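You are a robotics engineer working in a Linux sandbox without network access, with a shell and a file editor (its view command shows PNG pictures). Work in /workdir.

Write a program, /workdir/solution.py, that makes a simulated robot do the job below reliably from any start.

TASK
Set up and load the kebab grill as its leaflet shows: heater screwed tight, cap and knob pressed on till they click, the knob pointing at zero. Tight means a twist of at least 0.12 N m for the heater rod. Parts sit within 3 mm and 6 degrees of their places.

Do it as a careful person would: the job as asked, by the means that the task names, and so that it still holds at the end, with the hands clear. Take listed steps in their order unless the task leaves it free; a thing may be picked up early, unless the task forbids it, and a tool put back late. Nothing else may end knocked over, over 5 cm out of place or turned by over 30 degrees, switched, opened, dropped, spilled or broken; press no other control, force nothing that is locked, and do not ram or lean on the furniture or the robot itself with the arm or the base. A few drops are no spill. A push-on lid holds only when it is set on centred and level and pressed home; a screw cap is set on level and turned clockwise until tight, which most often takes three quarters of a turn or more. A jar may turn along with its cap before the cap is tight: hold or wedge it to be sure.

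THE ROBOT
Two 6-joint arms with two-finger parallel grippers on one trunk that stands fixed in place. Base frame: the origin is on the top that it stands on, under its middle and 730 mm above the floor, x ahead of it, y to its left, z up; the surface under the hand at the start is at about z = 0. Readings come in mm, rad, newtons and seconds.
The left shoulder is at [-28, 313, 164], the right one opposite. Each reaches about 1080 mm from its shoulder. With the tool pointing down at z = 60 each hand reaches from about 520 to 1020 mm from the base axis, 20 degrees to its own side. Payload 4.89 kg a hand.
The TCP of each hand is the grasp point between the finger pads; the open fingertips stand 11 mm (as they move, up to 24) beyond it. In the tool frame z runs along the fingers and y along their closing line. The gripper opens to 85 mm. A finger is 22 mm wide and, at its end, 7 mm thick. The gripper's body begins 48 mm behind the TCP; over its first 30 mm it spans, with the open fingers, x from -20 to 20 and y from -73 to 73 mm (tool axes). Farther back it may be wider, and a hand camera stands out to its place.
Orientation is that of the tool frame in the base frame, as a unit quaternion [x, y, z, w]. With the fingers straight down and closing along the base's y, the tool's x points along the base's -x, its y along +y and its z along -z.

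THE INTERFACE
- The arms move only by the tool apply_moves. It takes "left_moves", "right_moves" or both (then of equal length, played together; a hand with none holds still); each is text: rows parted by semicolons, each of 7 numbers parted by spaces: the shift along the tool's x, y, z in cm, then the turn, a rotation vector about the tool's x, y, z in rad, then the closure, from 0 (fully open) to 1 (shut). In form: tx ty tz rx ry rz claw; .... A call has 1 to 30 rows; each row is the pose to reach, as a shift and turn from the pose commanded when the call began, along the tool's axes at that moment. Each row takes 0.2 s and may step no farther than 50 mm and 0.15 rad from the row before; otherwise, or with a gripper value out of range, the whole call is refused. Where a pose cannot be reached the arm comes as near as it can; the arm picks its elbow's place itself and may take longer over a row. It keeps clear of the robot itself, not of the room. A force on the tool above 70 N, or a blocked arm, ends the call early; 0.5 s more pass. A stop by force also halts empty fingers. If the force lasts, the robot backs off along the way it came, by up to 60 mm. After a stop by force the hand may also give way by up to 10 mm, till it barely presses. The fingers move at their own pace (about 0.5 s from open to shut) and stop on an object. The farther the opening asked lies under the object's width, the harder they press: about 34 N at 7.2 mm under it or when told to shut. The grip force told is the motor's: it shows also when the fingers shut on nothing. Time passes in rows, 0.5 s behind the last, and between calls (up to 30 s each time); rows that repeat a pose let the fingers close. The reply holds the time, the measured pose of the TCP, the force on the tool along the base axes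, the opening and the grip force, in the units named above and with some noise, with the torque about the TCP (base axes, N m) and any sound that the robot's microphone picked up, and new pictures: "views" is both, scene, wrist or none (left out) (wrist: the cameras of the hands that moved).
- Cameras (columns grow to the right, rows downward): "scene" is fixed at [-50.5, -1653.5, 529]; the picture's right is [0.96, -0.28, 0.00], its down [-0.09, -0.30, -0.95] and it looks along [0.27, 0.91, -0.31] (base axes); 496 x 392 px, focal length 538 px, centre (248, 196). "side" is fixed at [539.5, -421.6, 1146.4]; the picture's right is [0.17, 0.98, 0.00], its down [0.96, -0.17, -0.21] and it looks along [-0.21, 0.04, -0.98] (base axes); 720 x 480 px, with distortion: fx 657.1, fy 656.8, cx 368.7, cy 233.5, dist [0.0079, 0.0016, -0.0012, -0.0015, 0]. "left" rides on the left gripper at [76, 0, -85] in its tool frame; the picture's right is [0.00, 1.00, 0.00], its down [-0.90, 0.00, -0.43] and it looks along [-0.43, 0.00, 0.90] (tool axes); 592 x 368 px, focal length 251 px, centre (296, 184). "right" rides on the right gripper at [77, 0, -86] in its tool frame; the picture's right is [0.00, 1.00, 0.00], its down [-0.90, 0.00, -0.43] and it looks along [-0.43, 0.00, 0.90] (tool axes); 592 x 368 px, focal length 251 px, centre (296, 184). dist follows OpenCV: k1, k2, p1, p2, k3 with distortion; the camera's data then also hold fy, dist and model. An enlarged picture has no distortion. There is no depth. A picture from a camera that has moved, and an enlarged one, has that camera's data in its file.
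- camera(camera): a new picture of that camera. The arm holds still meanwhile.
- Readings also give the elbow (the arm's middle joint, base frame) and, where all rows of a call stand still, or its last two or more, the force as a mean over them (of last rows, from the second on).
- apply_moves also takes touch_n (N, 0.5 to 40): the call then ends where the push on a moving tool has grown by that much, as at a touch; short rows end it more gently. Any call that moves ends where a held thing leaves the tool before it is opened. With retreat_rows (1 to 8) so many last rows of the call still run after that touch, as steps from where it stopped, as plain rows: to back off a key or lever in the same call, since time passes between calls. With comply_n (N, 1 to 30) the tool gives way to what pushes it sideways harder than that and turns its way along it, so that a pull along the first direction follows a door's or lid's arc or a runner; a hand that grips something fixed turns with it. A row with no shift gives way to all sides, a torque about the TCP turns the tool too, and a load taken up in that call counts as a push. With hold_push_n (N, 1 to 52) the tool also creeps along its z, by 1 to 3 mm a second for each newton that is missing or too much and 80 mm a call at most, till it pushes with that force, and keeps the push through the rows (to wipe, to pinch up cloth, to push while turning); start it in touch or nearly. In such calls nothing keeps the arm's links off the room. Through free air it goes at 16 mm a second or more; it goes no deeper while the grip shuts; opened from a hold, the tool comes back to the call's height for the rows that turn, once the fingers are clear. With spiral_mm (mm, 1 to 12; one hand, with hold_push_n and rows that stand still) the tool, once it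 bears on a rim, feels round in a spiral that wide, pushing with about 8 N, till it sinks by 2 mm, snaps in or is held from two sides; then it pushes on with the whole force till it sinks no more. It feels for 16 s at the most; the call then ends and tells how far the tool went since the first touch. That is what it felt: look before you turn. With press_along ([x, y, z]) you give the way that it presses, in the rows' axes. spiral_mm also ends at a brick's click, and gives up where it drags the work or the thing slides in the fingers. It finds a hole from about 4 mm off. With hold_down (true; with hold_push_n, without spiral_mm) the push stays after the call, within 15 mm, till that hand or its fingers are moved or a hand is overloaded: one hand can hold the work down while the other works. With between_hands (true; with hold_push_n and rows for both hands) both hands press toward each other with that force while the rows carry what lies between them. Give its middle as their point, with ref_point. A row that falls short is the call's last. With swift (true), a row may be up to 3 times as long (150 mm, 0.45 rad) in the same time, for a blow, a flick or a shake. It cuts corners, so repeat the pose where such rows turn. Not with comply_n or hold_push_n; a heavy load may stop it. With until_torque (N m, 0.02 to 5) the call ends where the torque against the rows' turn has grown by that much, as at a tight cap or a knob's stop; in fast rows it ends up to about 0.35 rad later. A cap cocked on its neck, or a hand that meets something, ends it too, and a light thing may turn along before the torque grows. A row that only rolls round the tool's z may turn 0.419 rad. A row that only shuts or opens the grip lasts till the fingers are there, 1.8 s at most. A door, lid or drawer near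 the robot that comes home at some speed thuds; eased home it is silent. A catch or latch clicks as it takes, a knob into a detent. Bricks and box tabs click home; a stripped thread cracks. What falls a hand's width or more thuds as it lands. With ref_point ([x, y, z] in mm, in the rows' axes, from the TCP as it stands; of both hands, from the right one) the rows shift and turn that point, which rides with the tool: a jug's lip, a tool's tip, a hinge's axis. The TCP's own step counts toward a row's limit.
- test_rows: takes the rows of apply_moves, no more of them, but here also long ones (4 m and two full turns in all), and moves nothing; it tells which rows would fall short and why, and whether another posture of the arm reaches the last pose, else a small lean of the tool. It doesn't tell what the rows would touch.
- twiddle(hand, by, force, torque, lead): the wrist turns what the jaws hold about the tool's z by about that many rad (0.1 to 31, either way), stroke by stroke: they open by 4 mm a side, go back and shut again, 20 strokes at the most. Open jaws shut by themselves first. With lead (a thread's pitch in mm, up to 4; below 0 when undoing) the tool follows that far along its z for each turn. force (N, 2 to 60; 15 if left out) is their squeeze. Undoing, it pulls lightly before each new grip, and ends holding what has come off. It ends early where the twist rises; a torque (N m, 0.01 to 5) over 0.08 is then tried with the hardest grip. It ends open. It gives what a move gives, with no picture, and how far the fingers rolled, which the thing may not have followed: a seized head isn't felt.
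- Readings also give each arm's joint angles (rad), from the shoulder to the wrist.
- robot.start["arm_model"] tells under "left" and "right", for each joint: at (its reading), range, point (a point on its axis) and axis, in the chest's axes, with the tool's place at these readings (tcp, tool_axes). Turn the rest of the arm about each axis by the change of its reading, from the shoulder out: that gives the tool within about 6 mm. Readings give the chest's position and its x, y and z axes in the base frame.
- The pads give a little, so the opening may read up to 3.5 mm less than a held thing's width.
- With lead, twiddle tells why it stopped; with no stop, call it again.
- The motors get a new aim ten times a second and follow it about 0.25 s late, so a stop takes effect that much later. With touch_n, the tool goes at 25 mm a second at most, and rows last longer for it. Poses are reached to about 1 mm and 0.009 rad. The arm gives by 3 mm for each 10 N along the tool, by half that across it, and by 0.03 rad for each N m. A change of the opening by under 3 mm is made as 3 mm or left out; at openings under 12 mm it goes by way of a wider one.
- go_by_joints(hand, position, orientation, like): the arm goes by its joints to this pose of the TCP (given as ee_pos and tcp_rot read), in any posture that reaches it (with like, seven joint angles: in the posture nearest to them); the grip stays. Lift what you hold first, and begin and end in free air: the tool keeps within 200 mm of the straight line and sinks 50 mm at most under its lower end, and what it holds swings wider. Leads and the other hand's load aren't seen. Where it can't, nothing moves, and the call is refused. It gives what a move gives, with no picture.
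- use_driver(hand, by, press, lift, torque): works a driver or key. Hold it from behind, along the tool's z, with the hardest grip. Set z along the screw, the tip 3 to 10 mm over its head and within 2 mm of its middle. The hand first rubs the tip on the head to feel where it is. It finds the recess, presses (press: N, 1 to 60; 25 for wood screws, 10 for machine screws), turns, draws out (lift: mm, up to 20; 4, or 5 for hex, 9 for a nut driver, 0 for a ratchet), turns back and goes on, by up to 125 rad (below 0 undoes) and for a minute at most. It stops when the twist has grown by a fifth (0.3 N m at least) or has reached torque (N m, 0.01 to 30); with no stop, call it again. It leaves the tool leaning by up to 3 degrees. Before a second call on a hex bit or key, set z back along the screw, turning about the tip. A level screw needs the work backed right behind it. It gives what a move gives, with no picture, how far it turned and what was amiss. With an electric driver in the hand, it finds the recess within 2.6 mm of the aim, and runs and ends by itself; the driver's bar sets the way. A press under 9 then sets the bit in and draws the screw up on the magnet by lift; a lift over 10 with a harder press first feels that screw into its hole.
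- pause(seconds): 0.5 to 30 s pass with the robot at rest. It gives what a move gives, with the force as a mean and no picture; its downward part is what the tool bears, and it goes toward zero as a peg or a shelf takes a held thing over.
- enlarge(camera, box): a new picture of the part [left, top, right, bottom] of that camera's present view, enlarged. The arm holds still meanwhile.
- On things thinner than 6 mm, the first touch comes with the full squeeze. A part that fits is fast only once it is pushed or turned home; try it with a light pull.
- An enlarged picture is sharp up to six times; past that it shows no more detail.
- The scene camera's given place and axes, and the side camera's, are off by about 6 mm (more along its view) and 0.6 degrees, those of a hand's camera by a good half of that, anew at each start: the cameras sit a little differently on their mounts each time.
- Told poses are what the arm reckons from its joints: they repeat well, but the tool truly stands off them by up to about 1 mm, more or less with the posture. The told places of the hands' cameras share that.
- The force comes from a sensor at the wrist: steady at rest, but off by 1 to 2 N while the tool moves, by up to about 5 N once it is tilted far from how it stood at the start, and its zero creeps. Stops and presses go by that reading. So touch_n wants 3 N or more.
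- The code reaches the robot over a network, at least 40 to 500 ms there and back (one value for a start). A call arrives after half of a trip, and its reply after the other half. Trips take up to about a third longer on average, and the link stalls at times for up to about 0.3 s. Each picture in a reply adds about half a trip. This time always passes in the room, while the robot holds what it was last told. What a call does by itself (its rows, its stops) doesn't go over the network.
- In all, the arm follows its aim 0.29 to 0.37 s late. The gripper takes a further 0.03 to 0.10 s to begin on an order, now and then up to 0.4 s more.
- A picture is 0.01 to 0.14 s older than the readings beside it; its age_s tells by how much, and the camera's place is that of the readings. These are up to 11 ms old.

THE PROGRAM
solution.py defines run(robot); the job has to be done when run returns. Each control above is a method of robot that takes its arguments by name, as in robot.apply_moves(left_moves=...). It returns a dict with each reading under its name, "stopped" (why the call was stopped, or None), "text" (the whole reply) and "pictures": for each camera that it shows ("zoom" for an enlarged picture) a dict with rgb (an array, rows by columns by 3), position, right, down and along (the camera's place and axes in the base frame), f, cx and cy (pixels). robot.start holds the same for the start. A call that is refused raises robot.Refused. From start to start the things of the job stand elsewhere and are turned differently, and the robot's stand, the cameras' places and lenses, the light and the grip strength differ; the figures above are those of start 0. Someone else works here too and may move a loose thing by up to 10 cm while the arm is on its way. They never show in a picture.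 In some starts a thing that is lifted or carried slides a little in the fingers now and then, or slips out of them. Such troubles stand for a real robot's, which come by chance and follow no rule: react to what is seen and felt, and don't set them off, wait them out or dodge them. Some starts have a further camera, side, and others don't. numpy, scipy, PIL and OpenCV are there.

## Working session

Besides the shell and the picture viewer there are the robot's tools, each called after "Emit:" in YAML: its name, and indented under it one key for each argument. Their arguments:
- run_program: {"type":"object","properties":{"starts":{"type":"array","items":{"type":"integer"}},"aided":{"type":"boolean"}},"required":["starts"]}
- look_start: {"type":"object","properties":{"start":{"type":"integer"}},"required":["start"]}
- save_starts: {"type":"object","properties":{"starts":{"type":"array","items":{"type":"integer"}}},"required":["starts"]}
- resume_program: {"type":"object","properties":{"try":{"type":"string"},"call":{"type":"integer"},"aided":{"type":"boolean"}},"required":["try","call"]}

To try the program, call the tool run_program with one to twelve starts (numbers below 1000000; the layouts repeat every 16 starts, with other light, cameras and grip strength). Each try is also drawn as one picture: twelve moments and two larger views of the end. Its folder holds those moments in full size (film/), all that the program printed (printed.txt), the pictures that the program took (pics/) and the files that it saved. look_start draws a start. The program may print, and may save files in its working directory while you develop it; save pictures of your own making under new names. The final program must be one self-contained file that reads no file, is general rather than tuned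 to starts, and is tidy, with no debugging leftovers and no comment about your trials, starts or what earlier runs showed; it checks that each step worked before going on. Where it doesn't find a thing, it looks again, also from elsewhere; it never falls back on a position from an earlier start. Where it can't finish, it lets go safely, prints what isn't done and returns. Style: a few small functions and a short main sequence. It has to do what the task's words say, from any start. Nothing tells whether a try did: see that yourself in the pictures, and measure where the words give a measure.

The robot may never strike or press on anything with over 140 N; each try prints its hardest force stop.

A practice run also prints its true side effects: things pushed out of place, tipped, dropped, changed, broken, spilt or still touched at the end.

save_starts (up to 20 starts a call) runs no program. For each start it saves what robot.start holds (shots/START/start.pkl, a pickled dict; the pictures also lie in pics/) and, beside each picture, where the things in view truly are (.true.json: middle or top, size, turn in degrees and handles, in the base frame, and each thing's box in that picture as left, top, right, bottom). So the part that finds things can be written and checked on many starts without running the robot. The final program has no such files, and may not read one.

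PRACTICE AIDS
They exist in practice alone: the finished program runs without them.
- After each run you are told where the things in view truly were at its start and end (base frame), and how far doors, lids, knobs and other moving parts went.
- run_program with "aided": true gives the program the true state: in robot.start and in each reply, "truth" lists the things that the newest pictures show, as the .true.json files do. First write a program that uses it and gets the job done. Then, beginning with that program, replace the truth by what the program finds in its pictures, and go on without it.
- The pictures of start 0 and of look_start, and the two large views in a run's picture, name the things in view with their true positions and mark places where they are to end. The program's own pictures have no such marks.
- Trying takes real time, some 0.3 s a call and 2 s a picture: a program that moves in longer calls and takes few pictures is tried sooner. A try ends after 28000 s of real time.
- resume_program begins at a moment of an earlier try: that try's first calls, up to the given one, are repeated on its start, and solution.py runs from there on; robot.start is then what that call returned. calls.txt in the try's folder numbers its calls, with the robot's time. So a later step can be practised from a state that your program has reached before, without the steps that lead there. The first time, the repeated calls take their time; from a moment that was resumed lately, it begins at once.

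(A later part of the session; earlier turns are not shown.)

View /workdir/tmp/m.png

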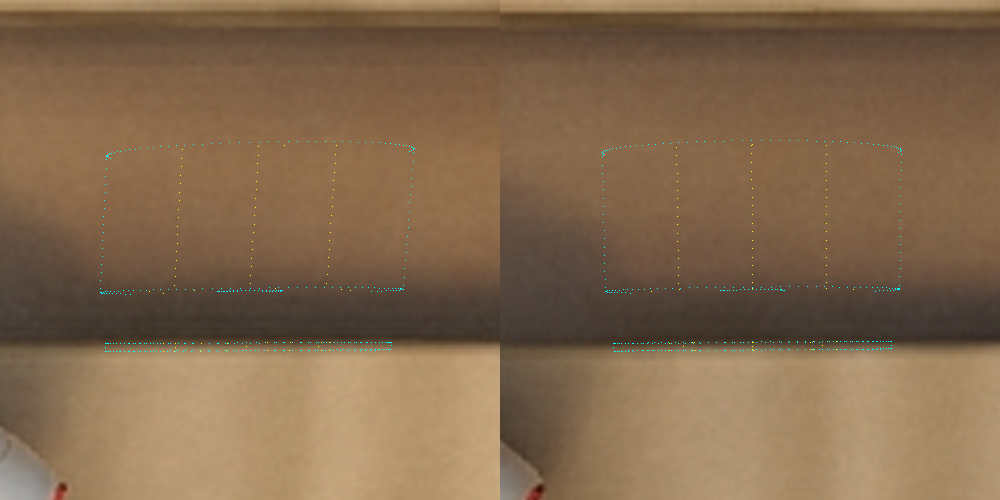

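```bash
cd /workdir; ls; ls src dev; wc -l src/*.py; cat src/30_see.py
```

```text
dev
pics
runs
shots
solution.py
src
start0
tmp
dev:
__pycache__
_a.py
_b.py
_e.py
body.py
build.sh
c.sh
cases.py
ck.py
data.py
ed.py
ex.py
final.py
fits.py
go.sh
grips.py
hands.py
keep.py
kin.py
lg.sh
lib.py
log.py
m_collect.py
m_stock.py
m_survey.py
m_test.py
m_try.py
m_x.py
m_y.py
mont.py
s.sh
st.py
t.sh
why.py

src:
10_base.py
20_view.py
30_see.py
35_detect.py
40_arm.py
50_world.py
55_survey.py
60_plan.py
70_hand.py
80_steps.py
   187 src/10_base.py
    99 src/20_view.py
   266 src/30_see.py
    79 src/35_detect.py
   229 src/40_arm.py
   211 src/50_world.py
    84 src/55_survey.py
   251 src/60_plan.py
   239 src/70_hand.py
   386 src/80_steps.py
  2031 total


# ---------------------------------------------------------------- the parts, and how they look

# Middle and spread of log(red / green), log(blue / green) and log(brightest channel).
COLOURS = {'green': ((-0.55, -0.65, 4.8), (0.3, 0.4, 1.0)), 'purple': ((0.45, 0.33, 5.0), (0.3, 0.2, 1.0)),
           'red': ((0.72, -0.08, 4.8), (0.33, 0.25, 1.0)), 'tan': ((0.16, -0.2, 5.2), (0.15, 0.17, 0.6)),
           'brown': ((0.32, -0.2, 4.7), (0.15, 0.18, 0.6)), 'dark': ((0.0, 0.05, 3.9), (0.17, 0.2, 0.75)),
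           'white': ((0.02, -0.03, 5.45), (0.12, 0.16, 0.5)), 'grey': ((-0.07, 0.11, 5.3), (0.16, 0.19, 0.9)),
           'glass': ((-0.06, 0.0, 5.1), (0.18, 0.2, 0.8))}


@dataclass
class Piece:
    """A hollow cylinder along a part's z; `edges` weighs its outline."""
    low: float
    high: float
    outer: float
    inner: float = 0
    colour: str = None
    edges: float = 1
    x: float = 0
    y: float = 0


class Kind:
    """A sort of part."""

    def __init__(self, name, pieces, clear=False):
        self.name, self.pieces, self.clear = name, pieces, clear
        self.table = np.array([(p.x, p.y, p.low, p.high, p.outer, p.inner) for p in pieces])
        self.length, self.radius = self.table[:, 3].max(), self.table[:, 4].max()
        self.middle = shift(self.length / 2 * Z)

    def hides(self, points, eye):
        """Which points lie behind this part as seen from the eye, all in the part's frame."""
        low, high, outer, inner = self.table[:, 2:].T + np.array([[0.3], [-0.3], [-0.3], [0.3]])
        way = (eye - points)[:, None] + 1e-6
        start = points[:, None, :2] - self.table[:, :2]
        ends = np.clip(np.sort([(z - points[:, 2:]) / way[..., 2] for z in (low, high)], 0), 0, 1)
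        nearest = np.clip(-dot(start, way[..., :2]) / dot(way[..., :2], way[..., :2]), *ends)
        radii = [norm(start + t[..., None] * way[..., :2], axis=-1) for t in (nearest, *ends)]
        return ((ends[1] > ends[0]) & (radii[0] < outer) & (np.maximum(*radii[1:]) > inner)).any(1) & (not self.clear)

    def marks(self, eye, density):
        """What the eye should see, as rows of a point, an edge's direction there, a weight and a colour's number.

        Edges have numbers below 0. Seen from aside, a clear part has one for each rim and side, as all have to show.
        """
        rows, aside = [], abs(unit(eye - at(self.middle))[2]) < 0.7
        groups = -1 - np.arange(4) * (self.clear and aside)
        faint = 0.3 if self.clear and not aside else 1

        def add(piece, radius, angle, z, along, weight, number):
            radius, angle, z = (a.ravel() for a in np.broadcast_arrays(radius, angle, z))
            c, s, one = np.cos(angle), np.sin(angle), np.ones(len(z))
            way = (0 * one, 0 * one, one) if along else (-s, c, 0 * one)
            rows.append(np.stack([piece.x + radius * c, piece.y + radius * s, z, *way, weight * one, number * one], 1))

        for p in self.pieces:
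            facing = np.arctan2(eye[1] - p.y, eye[0] - p.x)
            grazing = np.arccos(min(1, p.outer / (np.hypot(eye[0] - p.x, eye[1] - p.y) + 1e-6)))
            count = int((p.high - p.low) * density / 3) + 1
            heights = (p.low + (p.high - p.low) * (np.arange(count) + 0.5) / count)[:, None]
            for radius, (z, weight, group) in product((p.outer, p.inner), zip((p.high, p.low), (1, faint), groups)):
                if radius and p.edges:
                    angles = circle(int(7 * density * np.sqrt(radius))) + facing
                    add(p, radius, angles, z, False, p.edges * weight, group)
            for angle, group in zip((facing - grazing, facing + grazing), groups[2:]):
                if p.edges and grazing > 0.5:
                    add(p, p.outer, angle, heights, True, p.edges * min(1, grazing) * faint, group)
            if p.colour:
                number = list(COLOURS).index(p.colour)
                add(p, p.inner + (p.outer - p.inner) * 0.6, circle(8), np.array([[p.low], [p.high]]), False, 1, number)
                if grazing > 0.7 and abs(unit(eye - p.high * Z)[2]) < 0.85:
                    add(p, p.outer, facing + np.array([-0.5, 0, 0.5]), heights, False, 1, number)
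        rows = np.vstack(rows)
        return rows[~self.hides(rows[:, :3], eye)]


PLATE, PEG_TOP, SHAFT_OUT = 50, 76, 142
PEGS = 74 * ring(16)[1::2]
GRILL = Kind('grill', [Piece(0, 48, 108, colour='red'), Piece(48, PLATE, 105.5, colour='grey'),
                       Piece(PLATE, 61.5, 19.5, 9.6), Piece(0, 32, 37, colour='dark', edges=0, x=-SHAFT_OUT),
                       Piece(32, 41.3, 3, x=-SHAFT_OUT)]
             + [Piece(0, 32, 12, edges=0, x=x - SHAFT_OUT, y=y) for x, y in grid([-26, 26], [-26, 26])]
             + [Piece(PLATE, PEG_TOP, 7.5, 5, x=x, y=y) for x, y, _ in PEGS])
HEATER = Kind('heater', [Piece(0, 16, 9, edges=0), Piece(16, 27.3, 13.6, colour='white'), Piece(27.3, 112, 10.2),
                         Piece(112, 135.2, 12.8, colour='white'), Piece(135.2, 146, 3.9)])
TUBE = Kind('tube', [Piece(0, 136, 23.2, 20.8, 'glass')], clear=True)
CAP = Kind('cap', [Piece(0, 4.5, 20, edges=0), Piece(4.5, 6, 25.7, 11.1, 'grey'), Piece(6, 23, 11.1, colour='dark')])
CUP = Kind('cup', [Piece(0, 1, 26, 9.3, 'grey', edges=0), Piece(1, 17.5, 26, 24.7), Piece(1, 12, 9.3, 8.2)])
CAP_LEVEL = 184
READY_GRILL = Kind('grill with cap and cups', GRILL.pieces + [
    replace(piece, low=piece.low + z, high=piece.high + z, x=x, y=y)
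    for kind, places in ((CAP, [CAP_LEVEL * Z]), (CUP, PEGS + PLATE * Z))
    for x, y, z in places for piece in kind.pieces])
KNOB = Kind('knob', [Piece(0, 12.3, 13.9, 3, 'grey'), Piece(12.3, 17, 13.9, edges=0),
                     Piece(17, 17.7, 13.2, colour='grey')])
SKEWER = Kind('skewer', [
    Piece(0, 3, 1, edges=0), Piece(3, 35, 1.9), Piece(35, 60.5, 13.5, colour='red', edges=0),
    Piece(60.5, 66.3, 14.6, colour='purple', edges=0.6), Piece(66.3, 84, 12, colour='tan', edges=0),
    Piece(84, 109, 13.5, colour='red', edges=0), Piece(109, 115, 14.2, colour='green', edges=0.6),
    Piece(115, 133, 11, colour='tan', edges=0), Piece(133, 143, 1.9), Piece(143, 178.5, 7.8, colour='brown')])


@dataclass(eq=False)
class Part:
    """A thing on the table or in a hand; `score` tells how well the pictures bore its pose out."""
    kind: Kind
    T: np.ndarray
    score: float = 0
    placed: bool = False
    tries: int = 0
    clicked_on: bool = False

    @property
    def middle(self):
        return at(self.T @ self.kind.middle)

    @property
    def upright(self):
        return self.T[2, 2] > 0.8

    def solids(self):
        t = self.kind.table
        return np.c_[apply(self.T, t[:, :3]), apply(self.T, t[:, [0, 1, 3]]), t[:, 4]]

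    def outline(self):
        """Points around the part's two ends."""
        side = self.kind.radius * X + np.outer([0, self.kind.length], Z)
        return apply(self.T @ turn(Z, circle(8)), side).reshape(-1, 3)

    def spheres(self):
        """Spheres (x, y, z, radius) that about cover the part."""
        length, radius = self.kind.length, min(self.kind.radius, self.kind.length / 2)
        around = (self.kind.radius - radius) * ring(8)
        heights = np.linspace(0.8 * radius, length - 0.8 * radius, int(length / radius * 0.8))
        centres = np.unique((around + np.outer(heights, Z)[:, None]).reshape(-1, 3), axis=0)
        return np.c_[apply(self.T, centres), np.full(len(centres), radius + 1)]


@lru_cache(96)
def layer(view, number, blur):
    """A view's likeness to a colour, or for number -1 its edges as vectors of twice their angle; last, its validity."""
    if blur:
        return cv2.GaussianBlur(layer(view, number, 0), (0, 0), blur)
    logs = np.log(cv2.GaussianBlur(view.rgb.astype(np.float32), (0, 0), 0.8) + 8)
    if number < 0:
        gx, gy = (cv2.Scharr(logs, -1, *order) / 32 for order in ((1, 0), (0, 1)))
        doubled = np.stack([dot(gx, gx) - dot(gy, gy), 2 * dot(gx, gy)], -1) / 3
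        size = norm(doubled, axis=-1, keepdims=True) ** 0.5 + 1e-6
        image = doubled / (size * (size + 0.04))
    else:
        middle, spread = np.float32(list(COLOURS.values())[number])
        shade = np.dstack([logs[..., ::2] - logs[..., 1:2], np.maximum.reduce(cv2.split(logs))])
        image = np.exp(-((shade - middle) / spread) ** 2 @ np.float32([0.5] * 3))
    return np.dstack([image, np.ones_like(view.hidden)]) * (1 - view.hidden[..., None])


class Match:
    """Tells how well the views bear out poses near a part's own; `blur` is the tolerance in mm."""

    def __init__(self, part, views, blur, others=(), density=1.0):
        self.terms, self.density, self.lines = [], density, [np.zeros((1, 6))]
        for view in (v for v in views if v.depth(part.middle) > 20):
            marks = part.kind.marks(apply(inv(part.T), at(view.T)[None])[0], density)
            for other in others:
                if segment_distance(other.middle[None], part.middle, at(view.T))[0] < 150:
                    local = apply(inv(other.T), np.vstack([apply(part.T, marks[:, :3]), at(view.T)]))
                    marks = marks[~other.kind.hides(local[:-1], local[-1])]
            points, ways = apply(part.T, marks[:, :3]), marks[:, 3:6] @ part.T[:3, :3].T
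            self.lines.append(np.c_[points, unit(np.cross(ways, points - at(view.T)))][marks[:, 7] < 0])
            sigma = 1.5 ** round(np.log(max(blur * view.f / view.depth(part.middle), 0.6)) / np.log(1.5))
            u, v = unit(view.project(points + ways) - view.project(points)).T
            doubled = np.c_[v * v - u * u, -2 * u * v] * np.sqrt(1 + sigma ** 2 / 4)
            for number in np.unique(marks[:, 7]).astype(int):
                k = marks[:, 7] == number
                gains = doubled[k] if number < 0 else 1
                self.terms.append((view, layer(view, max(number, -1), sigma), number, marks[k], gains))

    def __call__(self, poses):
        sums = {}
        for view, image, number, marks, gains in self.terms:
            values = sample(image, view.project(apply(poses, marks[:, :3])))
            sums[number] = sums.get(number, 0) + np.stack([dot(values[..., :-1], gains), values[..., -1]]) @ marks[:, 6]
        means = {number: s[0] / (s[1] + (20 if number < 0 else 2) * self.density) for number, s in sums.items()}
        edges = [np.logaddexp(0, 40 * mean) / 40 for number, mean in means.items() if number < 0]
        colours = [mean for number, mean in means.items() if number >= 0] or [0.5]
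        return np.prod(edges, 0) ** (1 / len(edges)) * (0.3 + np.mean(colours, 0)) if edges else np.zeros(len(poses))

    def stiffness(self, frame):
        """How far the edges move in the views, squared, for small shifts and turns along a frame's axes."""
        lines = np.vstack(self.lines)
        across = lines[:, 3:] @ frame[:3, :3]
        moves = np.c_[across, np.cross(apply(inv(frame), lines[:, :3]), across)]
        return moves.T @ moves / len(moves)


def refine(part, views, reach, swing, others=(), free=(1, 1, 1, 1, 1, 0), frame=None, rounds=4, sharp=0.35):
    """Fits a part to the views, from up to `reach` mm and `swing` rad off, along the free axes of a frame."""
    frame = part.T @ part.kind.middle if frame is None else frame
    scale, mean = np.multiply(free, [reach] * 3 + [swing] * 3), np.zeros(6)

    def poses(steps):
        return frame @ shift(steps[..., :3] * scale[:3]) @ turn(steps[..., 3:] * scale[3:]) @ inv(frame) @ part.T

    for k, blur in enumerate(np.geomspace(max(reach / 3, 0.6), sharp, rounds)):
        match = Match(Part(part.kind, poses(mean)), views, blur, others)
        stiffness = match.stiffness(frame) * np.outer(scale, scale) / (blur * (1 if k else 2)) ** 2
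        spread = np.linalg.cholesky(inv(stiffness + 2 * np.eye(6)))
        for _ in range(4):
            steps = np.vstack([mean, mean + rng.normal(size=(80 if k else 160, 6)) @ spread.T])
            best = steps[np.argsort(0.003 * dot(steps, steps) - match(poses(steps)))[:10]]
            spread = np.linalg.cholesky(0.5 * (best - mean).T @ (best - mean) / len(best) + 0.3 * spread @ spread.T)
            mean = best.mean(0)
    fitted = Part(part.kind, poses(mean))
    fitted.score = Match(fitted, views, sharp, others)(fitted.T[None])[0]
    return fitted


def views_of(point, views, most=4):
    """The views that show a point most nearly head on."""
    shown = [v for v in views if v.depth(point) > 0 and sample(v.hidden, v.project(point[None]), 1)[0] == 0]
    return sorted(shown, key=lambda v: norm(point - at(v.T)) / np.sqrt(v.f))[:most]


def search(kind, attitudes, spots, views, count, step=3.0):
    """The most likely poses of a kind, among these attitudes at the table's spots."""
    found = []
    tiles = np.floor(spots[:, :2] / 90)
    for tile in np.unique(tiles, axis=0):
        places = spots[(tiles == tile).all(1)]
        near = views_of(places.mean(0) + at(attitudes[0] @ kind.middle) * Z, views, 4)
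        for attitude in attitudes if len(near) >= min(len(views), 2) else ():
            poses = shift(places) @ attitude
            scores = Match(Part(kind, shift(places.mean(0)) @ attitude), near, step * 0.55, density=0.5)(poses)
            found += [Part(kind, poses[k], scores[k]) for k in np.argsort(-scores)[:12]]
    return distinct(found, max(kind.radius, 15))[:count]


def distinct(parts, gap):
    """The best of each group of parts that lie within a gap of each other."""
    kept, middles = [], np.zeros((0, 3))
    for part in sorted(parts, key=lambda p: -p.score):
        if (norm(middles - part.middle, axis=1) > gap).all():
            kept, middles = kept + [part], np.vstack([middles, part.middle])
    return kept


def mount_error(views, grill):
    """How a hand's camera sits on its mount, from where its views show the grill's pegs."""
    marks = PEGS + PEG_TOP * Z
    fits = [refine(grill, [view], 12, 0.04, free=np.ones(6), rounds=7) for view in views]
    seen = [(view, apply(inv(view.T) @ fit.T, marks)) for view, fit in zip(views, fits) if fit.score > 0.25]
    if len(seen) < 4:
        raise Trouble('the grill did not show well enough to calibrate on')

    def misses(p):
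        pegs = apply(grill.T @ shift(p[6:8] @ [X, Y]) @ turn(Z, p[8] / 100), marks)
        cameras = [view.told @ shift(p[:3]) @ turn(p[3:6] / 600) for view, _ in seen]
        sights = [unit(apply(inv(camera), pegs)) - unit(local) for camera, (_, local) in zip(cameras, seen)]
        return np.r_[300 * np.ravel(sights), p[:6] / 8]

    p = least_squares(misses, np.zeros(9), loss='soft_l1', f_scale=0.5).x
    return shift(p[:3]) @ turn(p[3:6] / 600)
```

```bash
cd /workdir; cat src/60_plan.py
```

```text
# ---------------------------------------------------------------- planning a part's way

@dataclass
class Hold:
    """A family of grips across a part's axis; in each list the best comes first."""
    width: float                # between the pads
    levels: tuple               # how far along the part the pads reach
    tilts: tuple                # of the tool against the part, in degrees; above 0 the camera is low
    beyond: tuple = (11.5,)     # how far the pads reach past the part's axis
    play: tuple = (16,)         # how much wider than the part the hand opens
    cost: float = 0

    def styles(self):
        """Rows of level, tilt, beyond, play, width and cost."""
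        choices = self.levels, rad(self.tilts), self.beyond, self.play
        costs = self.cost + grid(*(np.arange(len(values)) for values in choices)) @ (0.2, 0.4, 0.5, 1)
        return np.c_[grid(*choices), np.full(len(costs), self.width), costs]


@dataclass
class Handling:
    """How a kind is seated; the first hold is the one for that, the others only serve to move it."""
    seats: np.ndarray           # in the grill's frame
    mouth: float                # how far above its seat the part meets the grill
    force: float                # of the grip
    holds: list


ACROSS, BACKWARDS = (90, -90, 65, -65), (115, -115, 135, -135)
HANDLING = {
    HEATER: Handling(shift([PLATE * Z]), 12, 50, [
        Hold(25.6, (116,), (0, 20, -20, 45, -45)), Hold(25.6, (112,), ACROSS, (9, 6)),
        Hold(20.4, (65, 40), ACROSS, (9, 6))]),
    TUBE: Handling(shift([PLATE * Z]), 146, 35, [
        Hold(46.4, (106,), (0, 20, -20, 45, -45, 55), (13,)),
        Hold(46.4, (57, 85, 25), ACROSS + BACKWARDS, (12, 7), (16, 8))]),
    CAP: Handling(shift([CAP_LEVEL * Z]), 12, 50, [
        Hold(22.2, (8,), (0, 15, -15, 30, -30)), Hold(22.2, (8,), (45, -45, 65, -65), (9,))]),
    CUP: Handling(shift(PEGS + PLATE * Z), 26, 28, [
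        Hold(52, (8,), (12, 20, 0, 30, -20, -35), play=(14, 8)), Hold(52, (4,), (45, -45, 60, -60), (9,), (14, 8)),
        Hold(52, (13.5,), (135, -135), (9,), (14, 8))]),
    SKEWER: Handling(shift(PEGS + PLATE * Z), 26, 22, [
        Hold(16, (145,), (40, 34), (12, 9.5), (14, 7)), Hold(16, (145, 155), ACROSS, (11, 8), (14, 7)),
        Hold(28.8, (75, 60, 90, 45, 102), ACROSS + BACKWARDS[:2], (11, 7, 4), (12, 6), 1)]),
    KNOB: Handling(shift([31.5 * Z - SHAFT_OUT * X]), 11, 50, [
        Hold(28, (4,), (0, 15, -15, 30, -30, 45, -45, 60, -60), (10.5,), (16, 8)),
        Hold(28, (-2,), ACROSS, (10, 6, 3), (16, 8)), Hold(28, (14,), (135, -135), (10,), (16, 8))])}
RISE, CUP_DROP, DETOUR, PATIENCE = 75, 11, 100, 12
SPINS = turn(Z, circle(24))


def raised(tools, rises):
    """Tool poses on the way up from a grip; the first 20 mm of it run along the pads, which may lean sideways."""
    y, rises = tools[..., :3, 1], np.asarray(rises)[..., None]
    drift = -y * (1, 1, 0) * y[..., 2:] / np.maximum(1 - y[..., 2:] ** 2, 0.5)
    return shift(rises * Z + np.minimum(rises, 20) * drift) @ tools


@dataclass
class Leg:
    """One carry: the arm, the tool's pose in the part's frame, the openings on and around it, and the part's goal."""
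    cost: float
    arm: Arm
    grip: np.ndarray
    width: float
    opening: float
    goal: np.ndarray


@dataclass
class Grips:
    """Some ways to hold a part, as poses of the tool in the part's frame; each may be spun around the part."""
    poses: np.ndarray
    widths: np.ndarray
    openings: np.ndarray
    costs: np.ndarray

    def some(self, numbers):
        return Grips(*(values[numbers] for values in vars(self).values()))

    def tools(self, T):
        """The tool's poses for a part at T, by grip and spin."""
        return T @ SPINS @ self.poses[:, None]

    def rate_for(self, world, arm, T, top):
        """The costs at a part at T, for a hand that comes down from `top` above it; infinite where it cannot."""
        tools, rises = self.tools(T), np.r_[0, 10, np.linspace(20, top, int(top / 35) + 1)]
        reach = shift(np.outer(fingertip(self.widths) - fingertip(self.openings), Z))
        q = joints_for(arm.side, raised(tools, rises[:, None, None]) @ reach[:, None])
        low, high = arm.yaw_range(arm.yaw_towards(world.grill.middle), world.solids())
        usable = (np.abs(np.diff(q, axis=0)).max((0, 3)) < 0.5) & (low < q[0, ..., 0]) & (q[0, ..., 0] < high)
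        usable &= (tools[..., 2, 2] < 0.1) & (np.abs(tools[..., 2, 1]) < 0.55)
        strain = (((q[0] - LIMITS.mean(1)) / np.ptp(LIMITS, axis=1) * 2) ** 4).sum(-1)
        costs = np.where(usable, 2 * strain + self.costs[:, None], np.inf)
        for tool in arm.failed:
            costs += 8 * (norm(tools - tool, axis=-2)[..., 1:] < (0.4, 0.3, 15)).all(-1)
        distance = world.obstacles(arm) if usable.any() else None
        for level, opening in product(q, np.unique(self.openings)):
            chosen = np.isfinite(costs) & (self.openings == opening)[:, None]
            if chosen.any():
                gaps, radii = arm.gaps(level[chosen], distance, opening)
                crowding = np.exp(-np.maximum(gaps, 0) / (2 + 0.25 * radii)) @ np.sqrt(radii) / 12
                costs[chosen] += np.where(gaps.min(1) > 0.3, crowding, np.inf)
        return costs

    def rate(self, world, T, top=RISE):
        """The costs by arm, grip and spin."""
        return np.stack([self.rate_for(world, arm, T, top) for arm in world.arms])

    def leg(self, world, start, end, goal, keyed=False):
        """The cheapest carry, from the costs at its two ends; a keyed part may not spin at its goal."""
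        totals = start + (end if keyed else end.min(-1, keepdims=True))
        arm, k, spin = np.unravel_index(totals.argmin(), totals.shape)
        goal = goal if keyed else goal @ SPINS[end[arm, k].argmin()] @ inv(SPINS[spin])
        return Leg(totals.min(), world.arms[arm], SPINS[spin] @ self.poses[k], self.widths[k], self.openings[k], goal)

    def on_the_spot(self, world, T):
        """The best grip on a part that is to stay where it is."""
        costs = self.rate(world, T)
        return self.leg(world, costs, costs, T, True)


def grips_of(holds):
    level, tilt, beyond, play, widths, costs = np.vstack([hold.styles() for hold in holds]).T
    sin, cos = np.sin(tilt), np.cos(tilt)
    tips = np.c_[np.sign(tilt) * (beyond - 11 * np.abs(cos)), 0 * tilt, level + 11 * np.abs(sin) * np.sign(cos)]
    poses = shift(tips) @ DOWN @ turn(Y, -tilt) @ shift(np.outer(-fingertip(widths), Z))
    return Grips(poses, widths, widths + play, costs)


def hover_height(kind):
    return HANDLING[kind].mouth + 22


def seat_costs(world, kind, seat):
    """The grips with which a kind is seated, and their costs at a seat; those with a blocked view cost more."""
    grips, T = grips_of(HANDLING[kind].holds[:1]), world.grill.T @ seat
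    costs = grips.rate(world, shift(CUP_DROP * Z * (kind is CUP)) @ T, max(hover_height(kind), RISE))
    if kind is SKEWER:
        eyes = at(shift(hover_height(kind) * Z) @ grips.tools(T) @ CAMERA)
        lines = np.array([np.linspace(eyes, at(T) + z * Z, 12)[:-3] for z in (60, 100, 140)])
        placed = np.vstack([part.solids() for part in world.parts if part.placed])
        costs += 12 * (cylinder_distance(lines, placed) < 8).any(1).mean(0)
    return grips, costs


def presses(kind):
    """The ways to press on a part's top with the shut fingertips."""
    return grips_of([Hold(0, (kind.length + 6,), (0, 15, -15, 30, -30), (20,), (0,))])


@contextmanager
def loaded(world, T, last):
    """Lets the world hold nothing but the grill, at T, with all parts up to those of a kind on their seats."""
    real, kinds = (world.grill, world.parts), list(HANDLING)[:list(HANDLING).index(last) + 1]
    world.grill = Part(GRILL, T)
    world.parts = [world.grill] + [Part(kind, T @ seat) for kind in kinds for seat in HANDLING[kind].seats]
    yield
    world.grill, world.parts = real


def knob_cost(world, T):
    """What it would cost to seat the knob and to press it, with the grill at T and all else in place."""
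    seat = HANDLING[KNOB].seats[0]
    with loaded(world, T, SKEWER):
        return max(seat_costs(world, KNOB, seat)[1].min(), presses(KNOB).rate(world, T @ seat).min())


def can_wait(world, part):
    """Whether a part will still be easy to get at when the others of its kind are on the grill."""
    with loaded(world, world.grill.T, part.kind):
        return grips_of(HANDLING[part.kind].holds).rate(world, part.T).min() < 8


def stand_cost(world, step, angle):
    """The cost of the knob after a step and a turn of the grill, with that of the move and of what it would graze."""
    way = shift(np.outer([0.5, 1], step)) @ world.grill.T @ turn(Z, [angle / 2, angle])
    rim = np.vstack([(p.x, p.y, 7) + p.outer * ring(32) for p in GRILL.pieces if p.low == 0])
    points, others = apply(way, rim), np.vstack([MAST] + [part.solids() for part in world.besides(world.grill)])
    gaps = np.minimum(cylinder_distance(points, others), world.room.distance(points))
    return knob_cost(world, way[1]) + np.maximum(8 - gaps, 0).sum() / 10 + norm(step) / 40 + 2 * abs(angle)


def free_places(world, part):
    """Poses in which a part could be put down on level ground, well clear of all else, the handiest first."""
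    kind, middle = part.kind, world.grill.middle
    stands = kind is not SKEWER and (part.upright or kind is not HEATER)
    attitudes = list(SPINS[::2 if kind in (KNOB, TUBE) else 24]) if stands else []
    attitudes += list(lying(kind, 12)) if kind is SKEWER or not part.upright else []
    spots = grid(np.arange(130, 560, 30), middle[1] + np.arange(-480, 540, 30), [0])
    poses = (shift(spots)[:, None] @ np.array(attitudes)).reshape(-1, 4, 4)
    spheres = Part(kind, np.eye(4)).spheres()
    centres, radius = apply(poses, spheres[:, :3]), spheres[0, 3]
    rim = (centres[:, :, None] + (radius + 8) * ring(4)).reshape(len(poses), -1, 3)
    heights = np.maximum(np.maximum(world.floor.height(rim), world.room.height(rim)), 0)
    others = np.vstack([MAST, FEET] + [other.solids() for other in world.besides(part)])
    level = np.flatnonzero((np.ptp(heights, axis=1) < 1) & (heights[:, 0] <= world.BOARD))
    level = level[[cylinder_distance(centres[k], others).min() > radius + 20 for k in level]]
    poses = shift(np.outer(heights[level, 0], Z)) @ poses[level]
    way = sum(norm(at(poses @ kind.middle) - end, axis=1) for end in (part.middle, middle))
    return poses[np.argsort(way + 600 * ~world.scanned(rim[level]).all(1) + 400 * rng.random(len(way)))]


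def relay_leg(world, part, seat):
    """The cheapest carry to a free place, if possible one from where the part can be taken to its seat."""
    seating, end = seat_costs(world, part.kind, seat)
    moving = grips_of(HANDLING[part.kind].holds)
    start = moving.rate(world, part.T)
    best = np.argsort(start.min((0, 2)))[:16]
    moving, start, legs, keyed = moving.some(best), start[:, best], [], part.kind is KNOB
    for place in free_places(world, part)[:200] if np.isfinite(start).any() else ():
        second = seating.leg(world, seating.rate(world, place), end, place, keyed).cost
        if second < np.inf or sum(leg.cost >= DETOUR for leg in legs) < 25:
            first = moving.leg(world, start, moving.rate(world, place), place, keyed and place[2, 2] > 0.5)
            unseen = not world.scanned(Part(part.kind, place).outline()).all()
            first.cost += min(second, DETOUR * (2 - place[2, 2])) + 3 * unseen
            legs += [first] if first.cost < np.inf else []
        if sum(leg.cost < DETOUR for leg in legs) >= 10:
            break
    if not legs:
        world.doubt_ground(part)
        raise Trouble(f'no way to move the {part.kind.name}')
    return min(legs, key=lambda leg: leg.cost)


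def way_down(world, arm):
    """The carry that takes a held part to a free place, as it is held now."""
    grips = Grips(inv(arm.grasp)[None], np.array([arm.width]), np.array([arm.width + 10]), np.zeros(1))
    for place in [*free_places(world, arm.held)[:200], arm.held.T]:
        costs = grips.rate_for(world, arm, place, RISE)[0]
        if costs.min() < 20:
            break
    return Leg(costs.min(), arm, grips.poses[0], arm.width, grips.openings[0], place @ SPINS[costs.argmin()])


def sidestep(world, part):
    """A small level step that takes a part away from what stands close beside it, if anything does."""
    steps, spheres = np.vstack([np.zeros(3), 3 * ring(8)]), part.spheres()
    others = np.vstack([MAST, FEET] + [other.solids() for other in world.besides(part)])
    gaps = cylinder_distance(spheres[:, :3] + steps[:, None] + 10 * Z, others) - spheres[:, 3]
    return steps[np.argmax(np.minimum(gaps.min(1), 4) - norm(steps, axis=1) / 3)]


def burden(world, part):
    """How much of the other loose parts lies on top of a part."""
    solids = part.solids()
    points = np.linspace(solids[:, :3], solids[:, 3:6], 4)[None] + np.outer([12, 24, 36], Z)[:, None, None]
    others = np.vstack([MAST] + [other.solids() for other in world.besides(part) if not other.placed])
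    return (cylinder_distance(points, others) < 0.5 * solids[:, 6] + 1).any(0).sum()
```

```bash
cd /workdir; cat src/70_hand.py
```

```text
# ---------------------------------------------------------------- handling a part

def at_rest(fit, views, others, levels):
    """A new fit for a part that stands or lies flat at one of these heights, unless the views speak against it."""
    kind, up = fit.kind, round(fit.T[2, 2])
    axis = up * Z if up else unit(axis_of(fit.T) * (1, 1, 0))
    bottom = fit.middle[2] - (kind.length / 2 if up else kind.radius)
    middle = fit.middle + min(np.subtract(levels, bottom), key=abs) * Z
    level = Part(kind, pointing(axis, middle) @ inv(kind.middle))
    level = refine(level, views, 3, 0.02, others, (1, 1, 0, 0, 0, not up), shift(middle), 3)
    nearly = axis @ axis_of(fit.T) > np.cos(rad(7 if up else 3.5))
    note('  rest', fit.score, level.score, bottom, axis_of(fit.T))
    if min(levels) - 8 < bottom < max(levels) + 4 and (nearly or level.score > 0.9 * fit.score):
        return Part(kind, level.T, 1.1 * max(fit.score, level.score))
    return Part(kind, pointing(axis_of(fit.T), at(fit.T)), fit.score)


def fit_closely(world, part, views):
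    """A part's pose from close views; a small one is tried in all its attitudes."""
    kind, others, guesses = part.kind, world.besides(part), [part.T]
    if kind.length < 30:
        guesses += [shift(part.middle - at(T @ kind.middle)) @ T for group in attitudes_of(kind) for T in group]
    swing = 0.06 if kind in (HEATER, TUBE) else 0.2
    levels = [PLATE] if norm((part.middle - world.grill.middle)[:2]) < GRILL.radius else [0, world.BOARD]
    fits = [at_rest(refine(Part(kind, T), views, 9, swing, others, rounds=6), views, others, levels) for T in guesses]
    sunk = cylinder_distance(np.array([fit.middle for fit in fits]), world.grill.solids()[:2]) < 0
    over = np.array([fit.T[2, 2] < -0.5 and kind is not KNOB for fit in fits])
    return fits[np.argmax([fit.score for fit in fits] * np.select([sunk, over], [0.1, 0.7], 1))]


def from_aside(turns):
    """A wish to look straight down at first, and from another side with every turn after that."""
    wanted = axis_of(turn(Z, 2.4 * turns) @ turn(Y, 0.35 * (turns > 0)) @ DOWN)
    return lambda sights: 20 * (1 - axis_of(sights) @ wanted)


def close_views(world, part):
    """Two views of a part from close by, and the point that they are aimed at."""
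    middle = at(part.T @ shift(0.65 * part.kind.length * Z))
    return world.look(middle, 250, [330 if part.kind.length > 100 else 220], wish=from_aside(part.tries - 1)), middle


def inspect(world, part):
    """Measures a loose part and the ground around it from close by; a part that is not there is struck off."""
    kind, (views, middle) = part.kind, close_views(world, part)
    fit = fit_closely(world, part, views)
    note('inspect', kind.name, at(fit.T), axis_of(fit.T), fit.score, 'moved', norm(fit.middle - part.middle))
    if fit.score < STOCK[kind][1]:
        world.lose(part)
        world.mirages.append(part)
        raise Trouble(f'a {kind.name} is not where it was seen')
    part.T, part.score = fit.T, fit.score
    world.scan_closely(*views, middle)
    if kind is KNOB:
        find_mark(world, part, views)


def find_mark(world, knob, views):
    """Turns the knob's frame so that its z comes out of the marked end and its x runs along the mark."""
    over = knob.T @ shift(KNOB.length * Z) @ DOWN
    for T in sorted([knob.T, over], key=lambda T: -T[2, 2]):
        if abs(T[2, 2]) < 0.8:
            wanted = unit(axis_of(T) + Z)
            views = world.look(knob.middle, 220, [150], base=0, wish=lambda sights: 30 * (1 + axis_of(sights) @ wanted))
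        angle = mark_angle(T, views)
        if angle is not None or T[2, 2] < -0.8 and (T is knob.T or knob.tries > 2):
            knob.T = T @ turn(Z, angle or 0)
            return
    raise Trouble("the knob's mark does not show")


def hover_over(part, leg):
    """Takes the hand, opened for a grip, above a part."""
    if leg.cost == np.inf:
        raise Trouble(f'the {part.kind.name} is out of reach')
    leg.arm.other.rest()
    leg.arm.grip(leg.opening)
    leg.arm.travel(joints_for(leg.arm.side, raised(part.T @ leg.grip, RISE)))


def reach_for(world, part, leg):
    """Checks from above that the part is still there, and takes the open hand down around it."""
    arm, name = leg.arm, part.kind.name
    with arm.trying(part.T @ leg.grip):
        hover_over(part, leg)
        view = arm.photo(part.outline(), 110)
        seen = refine(part, [view], 4, 0.03, world.besides(part), (1, 1, 0, 0, 0, not part.upright), shift(part.middle))
        note('check', name, seen.score, seen.middle - part.middle)
        if seen.score < 0.6 * STOCK.get(part.kind, (1, 0.25))[1] or norm(seen.middle - part.middle) > 5:
            raise Trouble(f'the {name} has been moved')
        part.T = seen.T
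        if not arm.glide(raised(part.T @ leg.grip, 20), 5, touch_n=6)['stopped']:
            arm.glide(part.T @ leg.grip, 2, touch_n=4)
        if norm(at(arm.T) - at(part.T @ leg.grip)) > 4:
            raise Trouble(f'the fingers met something beside the {name}')


def lift(arm, offsets):
    """Takes the held part up through these offsets, and says whether it came freely; if not, sets it back."""
    start = arm.T
    stopped = arm.move(shift(offsets) @ start, touch_n=10)['stopped']
    caught = (stopped or arm.read('ft_force')[2] < -10) and in_hand(arm)
    if caught:
        arm.glide(start)
    return not caught


def pick_up(world, part, leg):
    arm, step = leg.arm, sidestep(world, part)
    reach_for(world, part, leg)
    arm.close_on(leg.width, HANDLING[part.kind].force)
    grasp, start = inv(arm.T) @ part.T, arm.T
    arm.held, arm.grasp = part, pointing(axis_of(grasp) * (1, 0, 1), at(grasp) * (1, 0, 1), grasp[:3, 0])
    world.clicked = False
    check_grip(arm)
    if not lift(arm, step + np.outer([3, 7, 12], Z)):
        let_go(arm, leg.opening)
        raise Trouble(f'the {part.kind.name} is caught')
    check_grip(arm)
    arm.glide(shift(RISE * Z) @ start, 15)
    check_grip(arm)


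def in_hand(arm):
    return -4.5 < arm.read('opening') - arm.width < 3 and arm.read('gripper_force') > 4


def check_grip(arm):
    if not in_hand(arm):
        raise Trouble(f'the {arm.held.kind.name} is not in the hand')


def back_off(arm, rise=RISE):
    arm.move(raised(arm.T, np.linspace(0, rise, 8)[1:]))


def let_go(arm, opening, rise=RISE):
    """Opens the hand and takes it up; gives the part that it held."""
    part = arm.held
    if part:
        part.T, arm.held = arm.holding().T, None
    arm.grip(opening)
    back_off(arm, rise)
    return part


def put_down(leg):
    """Takes the held part to the leg's goal and sets it down there."""
    arm, tool = leg.arm, leg.goal @ leg.grip
    with arm.trying(tool):
        arm.travel(joints_for(arm.side, raised(tool, RISE)))
    check_grip(arm)
    if not arm.glide(shift(18 * Z) @ tool, 5, touch_n=5)['stopped']:
        arm.glide(shift(-1 * Z) @ tool, 1.5, touch_n=3)
    check_grip(arm)
    let_go(arm, leg.opening)


def fit_in_hand(arm, view, others):
    """The held part's pose: much as it was gripped, unless the view clearly says that it has slid between the pads."""
    held, pads = arm.holding(), arm.T @ shift((fingertip(arm.width) - 11) * Z)
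    firm = (1, 0.6, 0.1, 0.2, 1 if held.kind is SKEWER else 0.3, 0.1)
    fits = [refine(held, [view], 1.5, 0.02, others, firm, pads, 3, 0.2)]
    for pivot in (0, -0.17, 0.17, -0.35, 0.35):
        slid = Part(held.kind, pads @ turn(Y, pivot) @ inv(pads) @ held.T)
        fits.append(refine(slid, [view], 4, 0.08, others, (1, 0.3, 1, 0.1, 1, 0.1), pads, 5, 0.2))
    slides = inv(pads) @ np.array([fit.T for fit in fits]) @ inv(held.T) @ pads
    likely = np.exp(-(norm(at(slides), axis=1) / 16) ** 2 - dot(rotvec(slides), rotvec(slides))) * ([1.3] + [1] * 5)
    note('  hand', *[x for j in (0, 1 + np.argmax((likely * [f.score for f in fits])[1:])) for x in (fits[j].score, at(slides[j]), np.degrees(rotvec(slides[j])), '*' * int(j == np.argmax(likely * [f.score for f in fits])))])
    return fits[np.argmax(likely * [fit.score for fit in fits])]


def sight_seat(world, arm, seat):
    """Measures the held part and the grill in one view; gives the part's pose now and at its seat."""
    kind = arm.held.kind
    check_grip(arm)
    pegs = apply(world.grill.T, PEGS + PEG_TOP * Z)
    pegs = pegs[np.argsort(norm(pegs - at(world.grill.T @ seat) + 60 * arm.T[:3, 0], axis=1))[:2]]
    view = arm.photo(np.vstack([arm.holding().outline(), at(world.grill.T @ seat), pegs]), 150)
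    others = [part for part in world.parts if part is not arm.held and part is not world.grill]
    held = fit_in_hand(arm, view, others)
    grill = Part(world.grill_kind(), world.grill.T)
    grill = refine(grill, [view], 4, 0.01, others + [held], (1, 1, 0, 0, 0, 1), grill.T)
    note('line_up', kind.name, 'grill', grill.score, at(grill.T) - at(world.grill.T))
    if min(held.score, grill.score) < 0.1:
        raise Trouble(f'the {kind.name} or its seat does not show')
    twist = kind is KNOB and mark_angle(held.T, [view])
    note('  twist', twist and np.degrees(twist))
    if twist and abs(twist) > 0.2:
        held.T = held.T @ turn(Z, twist)
    arm.grasp = inv(arm.T) @ held.T
    world.move_grill(grill.T)
    goal = world.grill.T @ seat
    return held.T, goal if kind is KNOB else pointing(Z, at(goal), held.T[:3, 0])


def line_up(world, arm, seat, height):
    """Brings the held part to a height right above its seat; gives the tool's pose at the seat."""
    for _ in range(4):
        now, goal = sight_seat(world, arm, seat)
        tool = goal @ inv(arm.grasp)
        q = joints_for(arm.side, shift(np.outer([height, CUP_DROP * (arm.held.kind is CUP)], Z)) @ tool)
        if arm.clearance(q, world.obstacles(arm), arm.width).min() < -4:
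            raise Trouble(f'the {arm.held.kind.name} has slid too far in the hand')
        steady(arm, shift(height * Z) @ tool)
        if norm((at(now) - at(goal))[:2]) < 3 and norm(rotvec(goal @ inv(now))) < 0.04:
            return tool
    raise Trouble(f'the {arm.held.kind.name} could not be lined up')


def steady(arm, tool):
    """Takes the tool to a pose, and corrects what it still lacks, as it counts at the held part's lower end."""
    for _ in range(3):
        if arm.glide(tool, 6, touch_n=8)['stopped']:
            raise Trouble(f'the {arm.held.kind.name} met something')
        if norm(at((arm.T - tool) @ arm.grasp)[:2]) < 0.4:
            break


def height_over(arm, tool):
    return (at(arm.T) - at(tool))[2]


def lower(arm, tool, depth=0.0, force=5):
    """Lowers the tool gently towards a pose, or a depth beyond it; gives how far above it the tool has stopped."""
    gap = height_over(arm, tool)
    while gap + depth > 0.5:
        gap = max(gap - 55, -depth)
        if arm.glide(shift(gap * Z) @ tool, 2, touch_n=force)['stopped']:
            break
    note('gap', height_over(arm, tool))
    return height_over(arm, tool)


def press(arm, force, rows=2, **options):
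    """Pushes straight down with a force."""
    return arm.play(np.zeros((rows, 6)), hold_push_n=force, press_along=(-arm.T[2, :3]).tolist(), **options)
```

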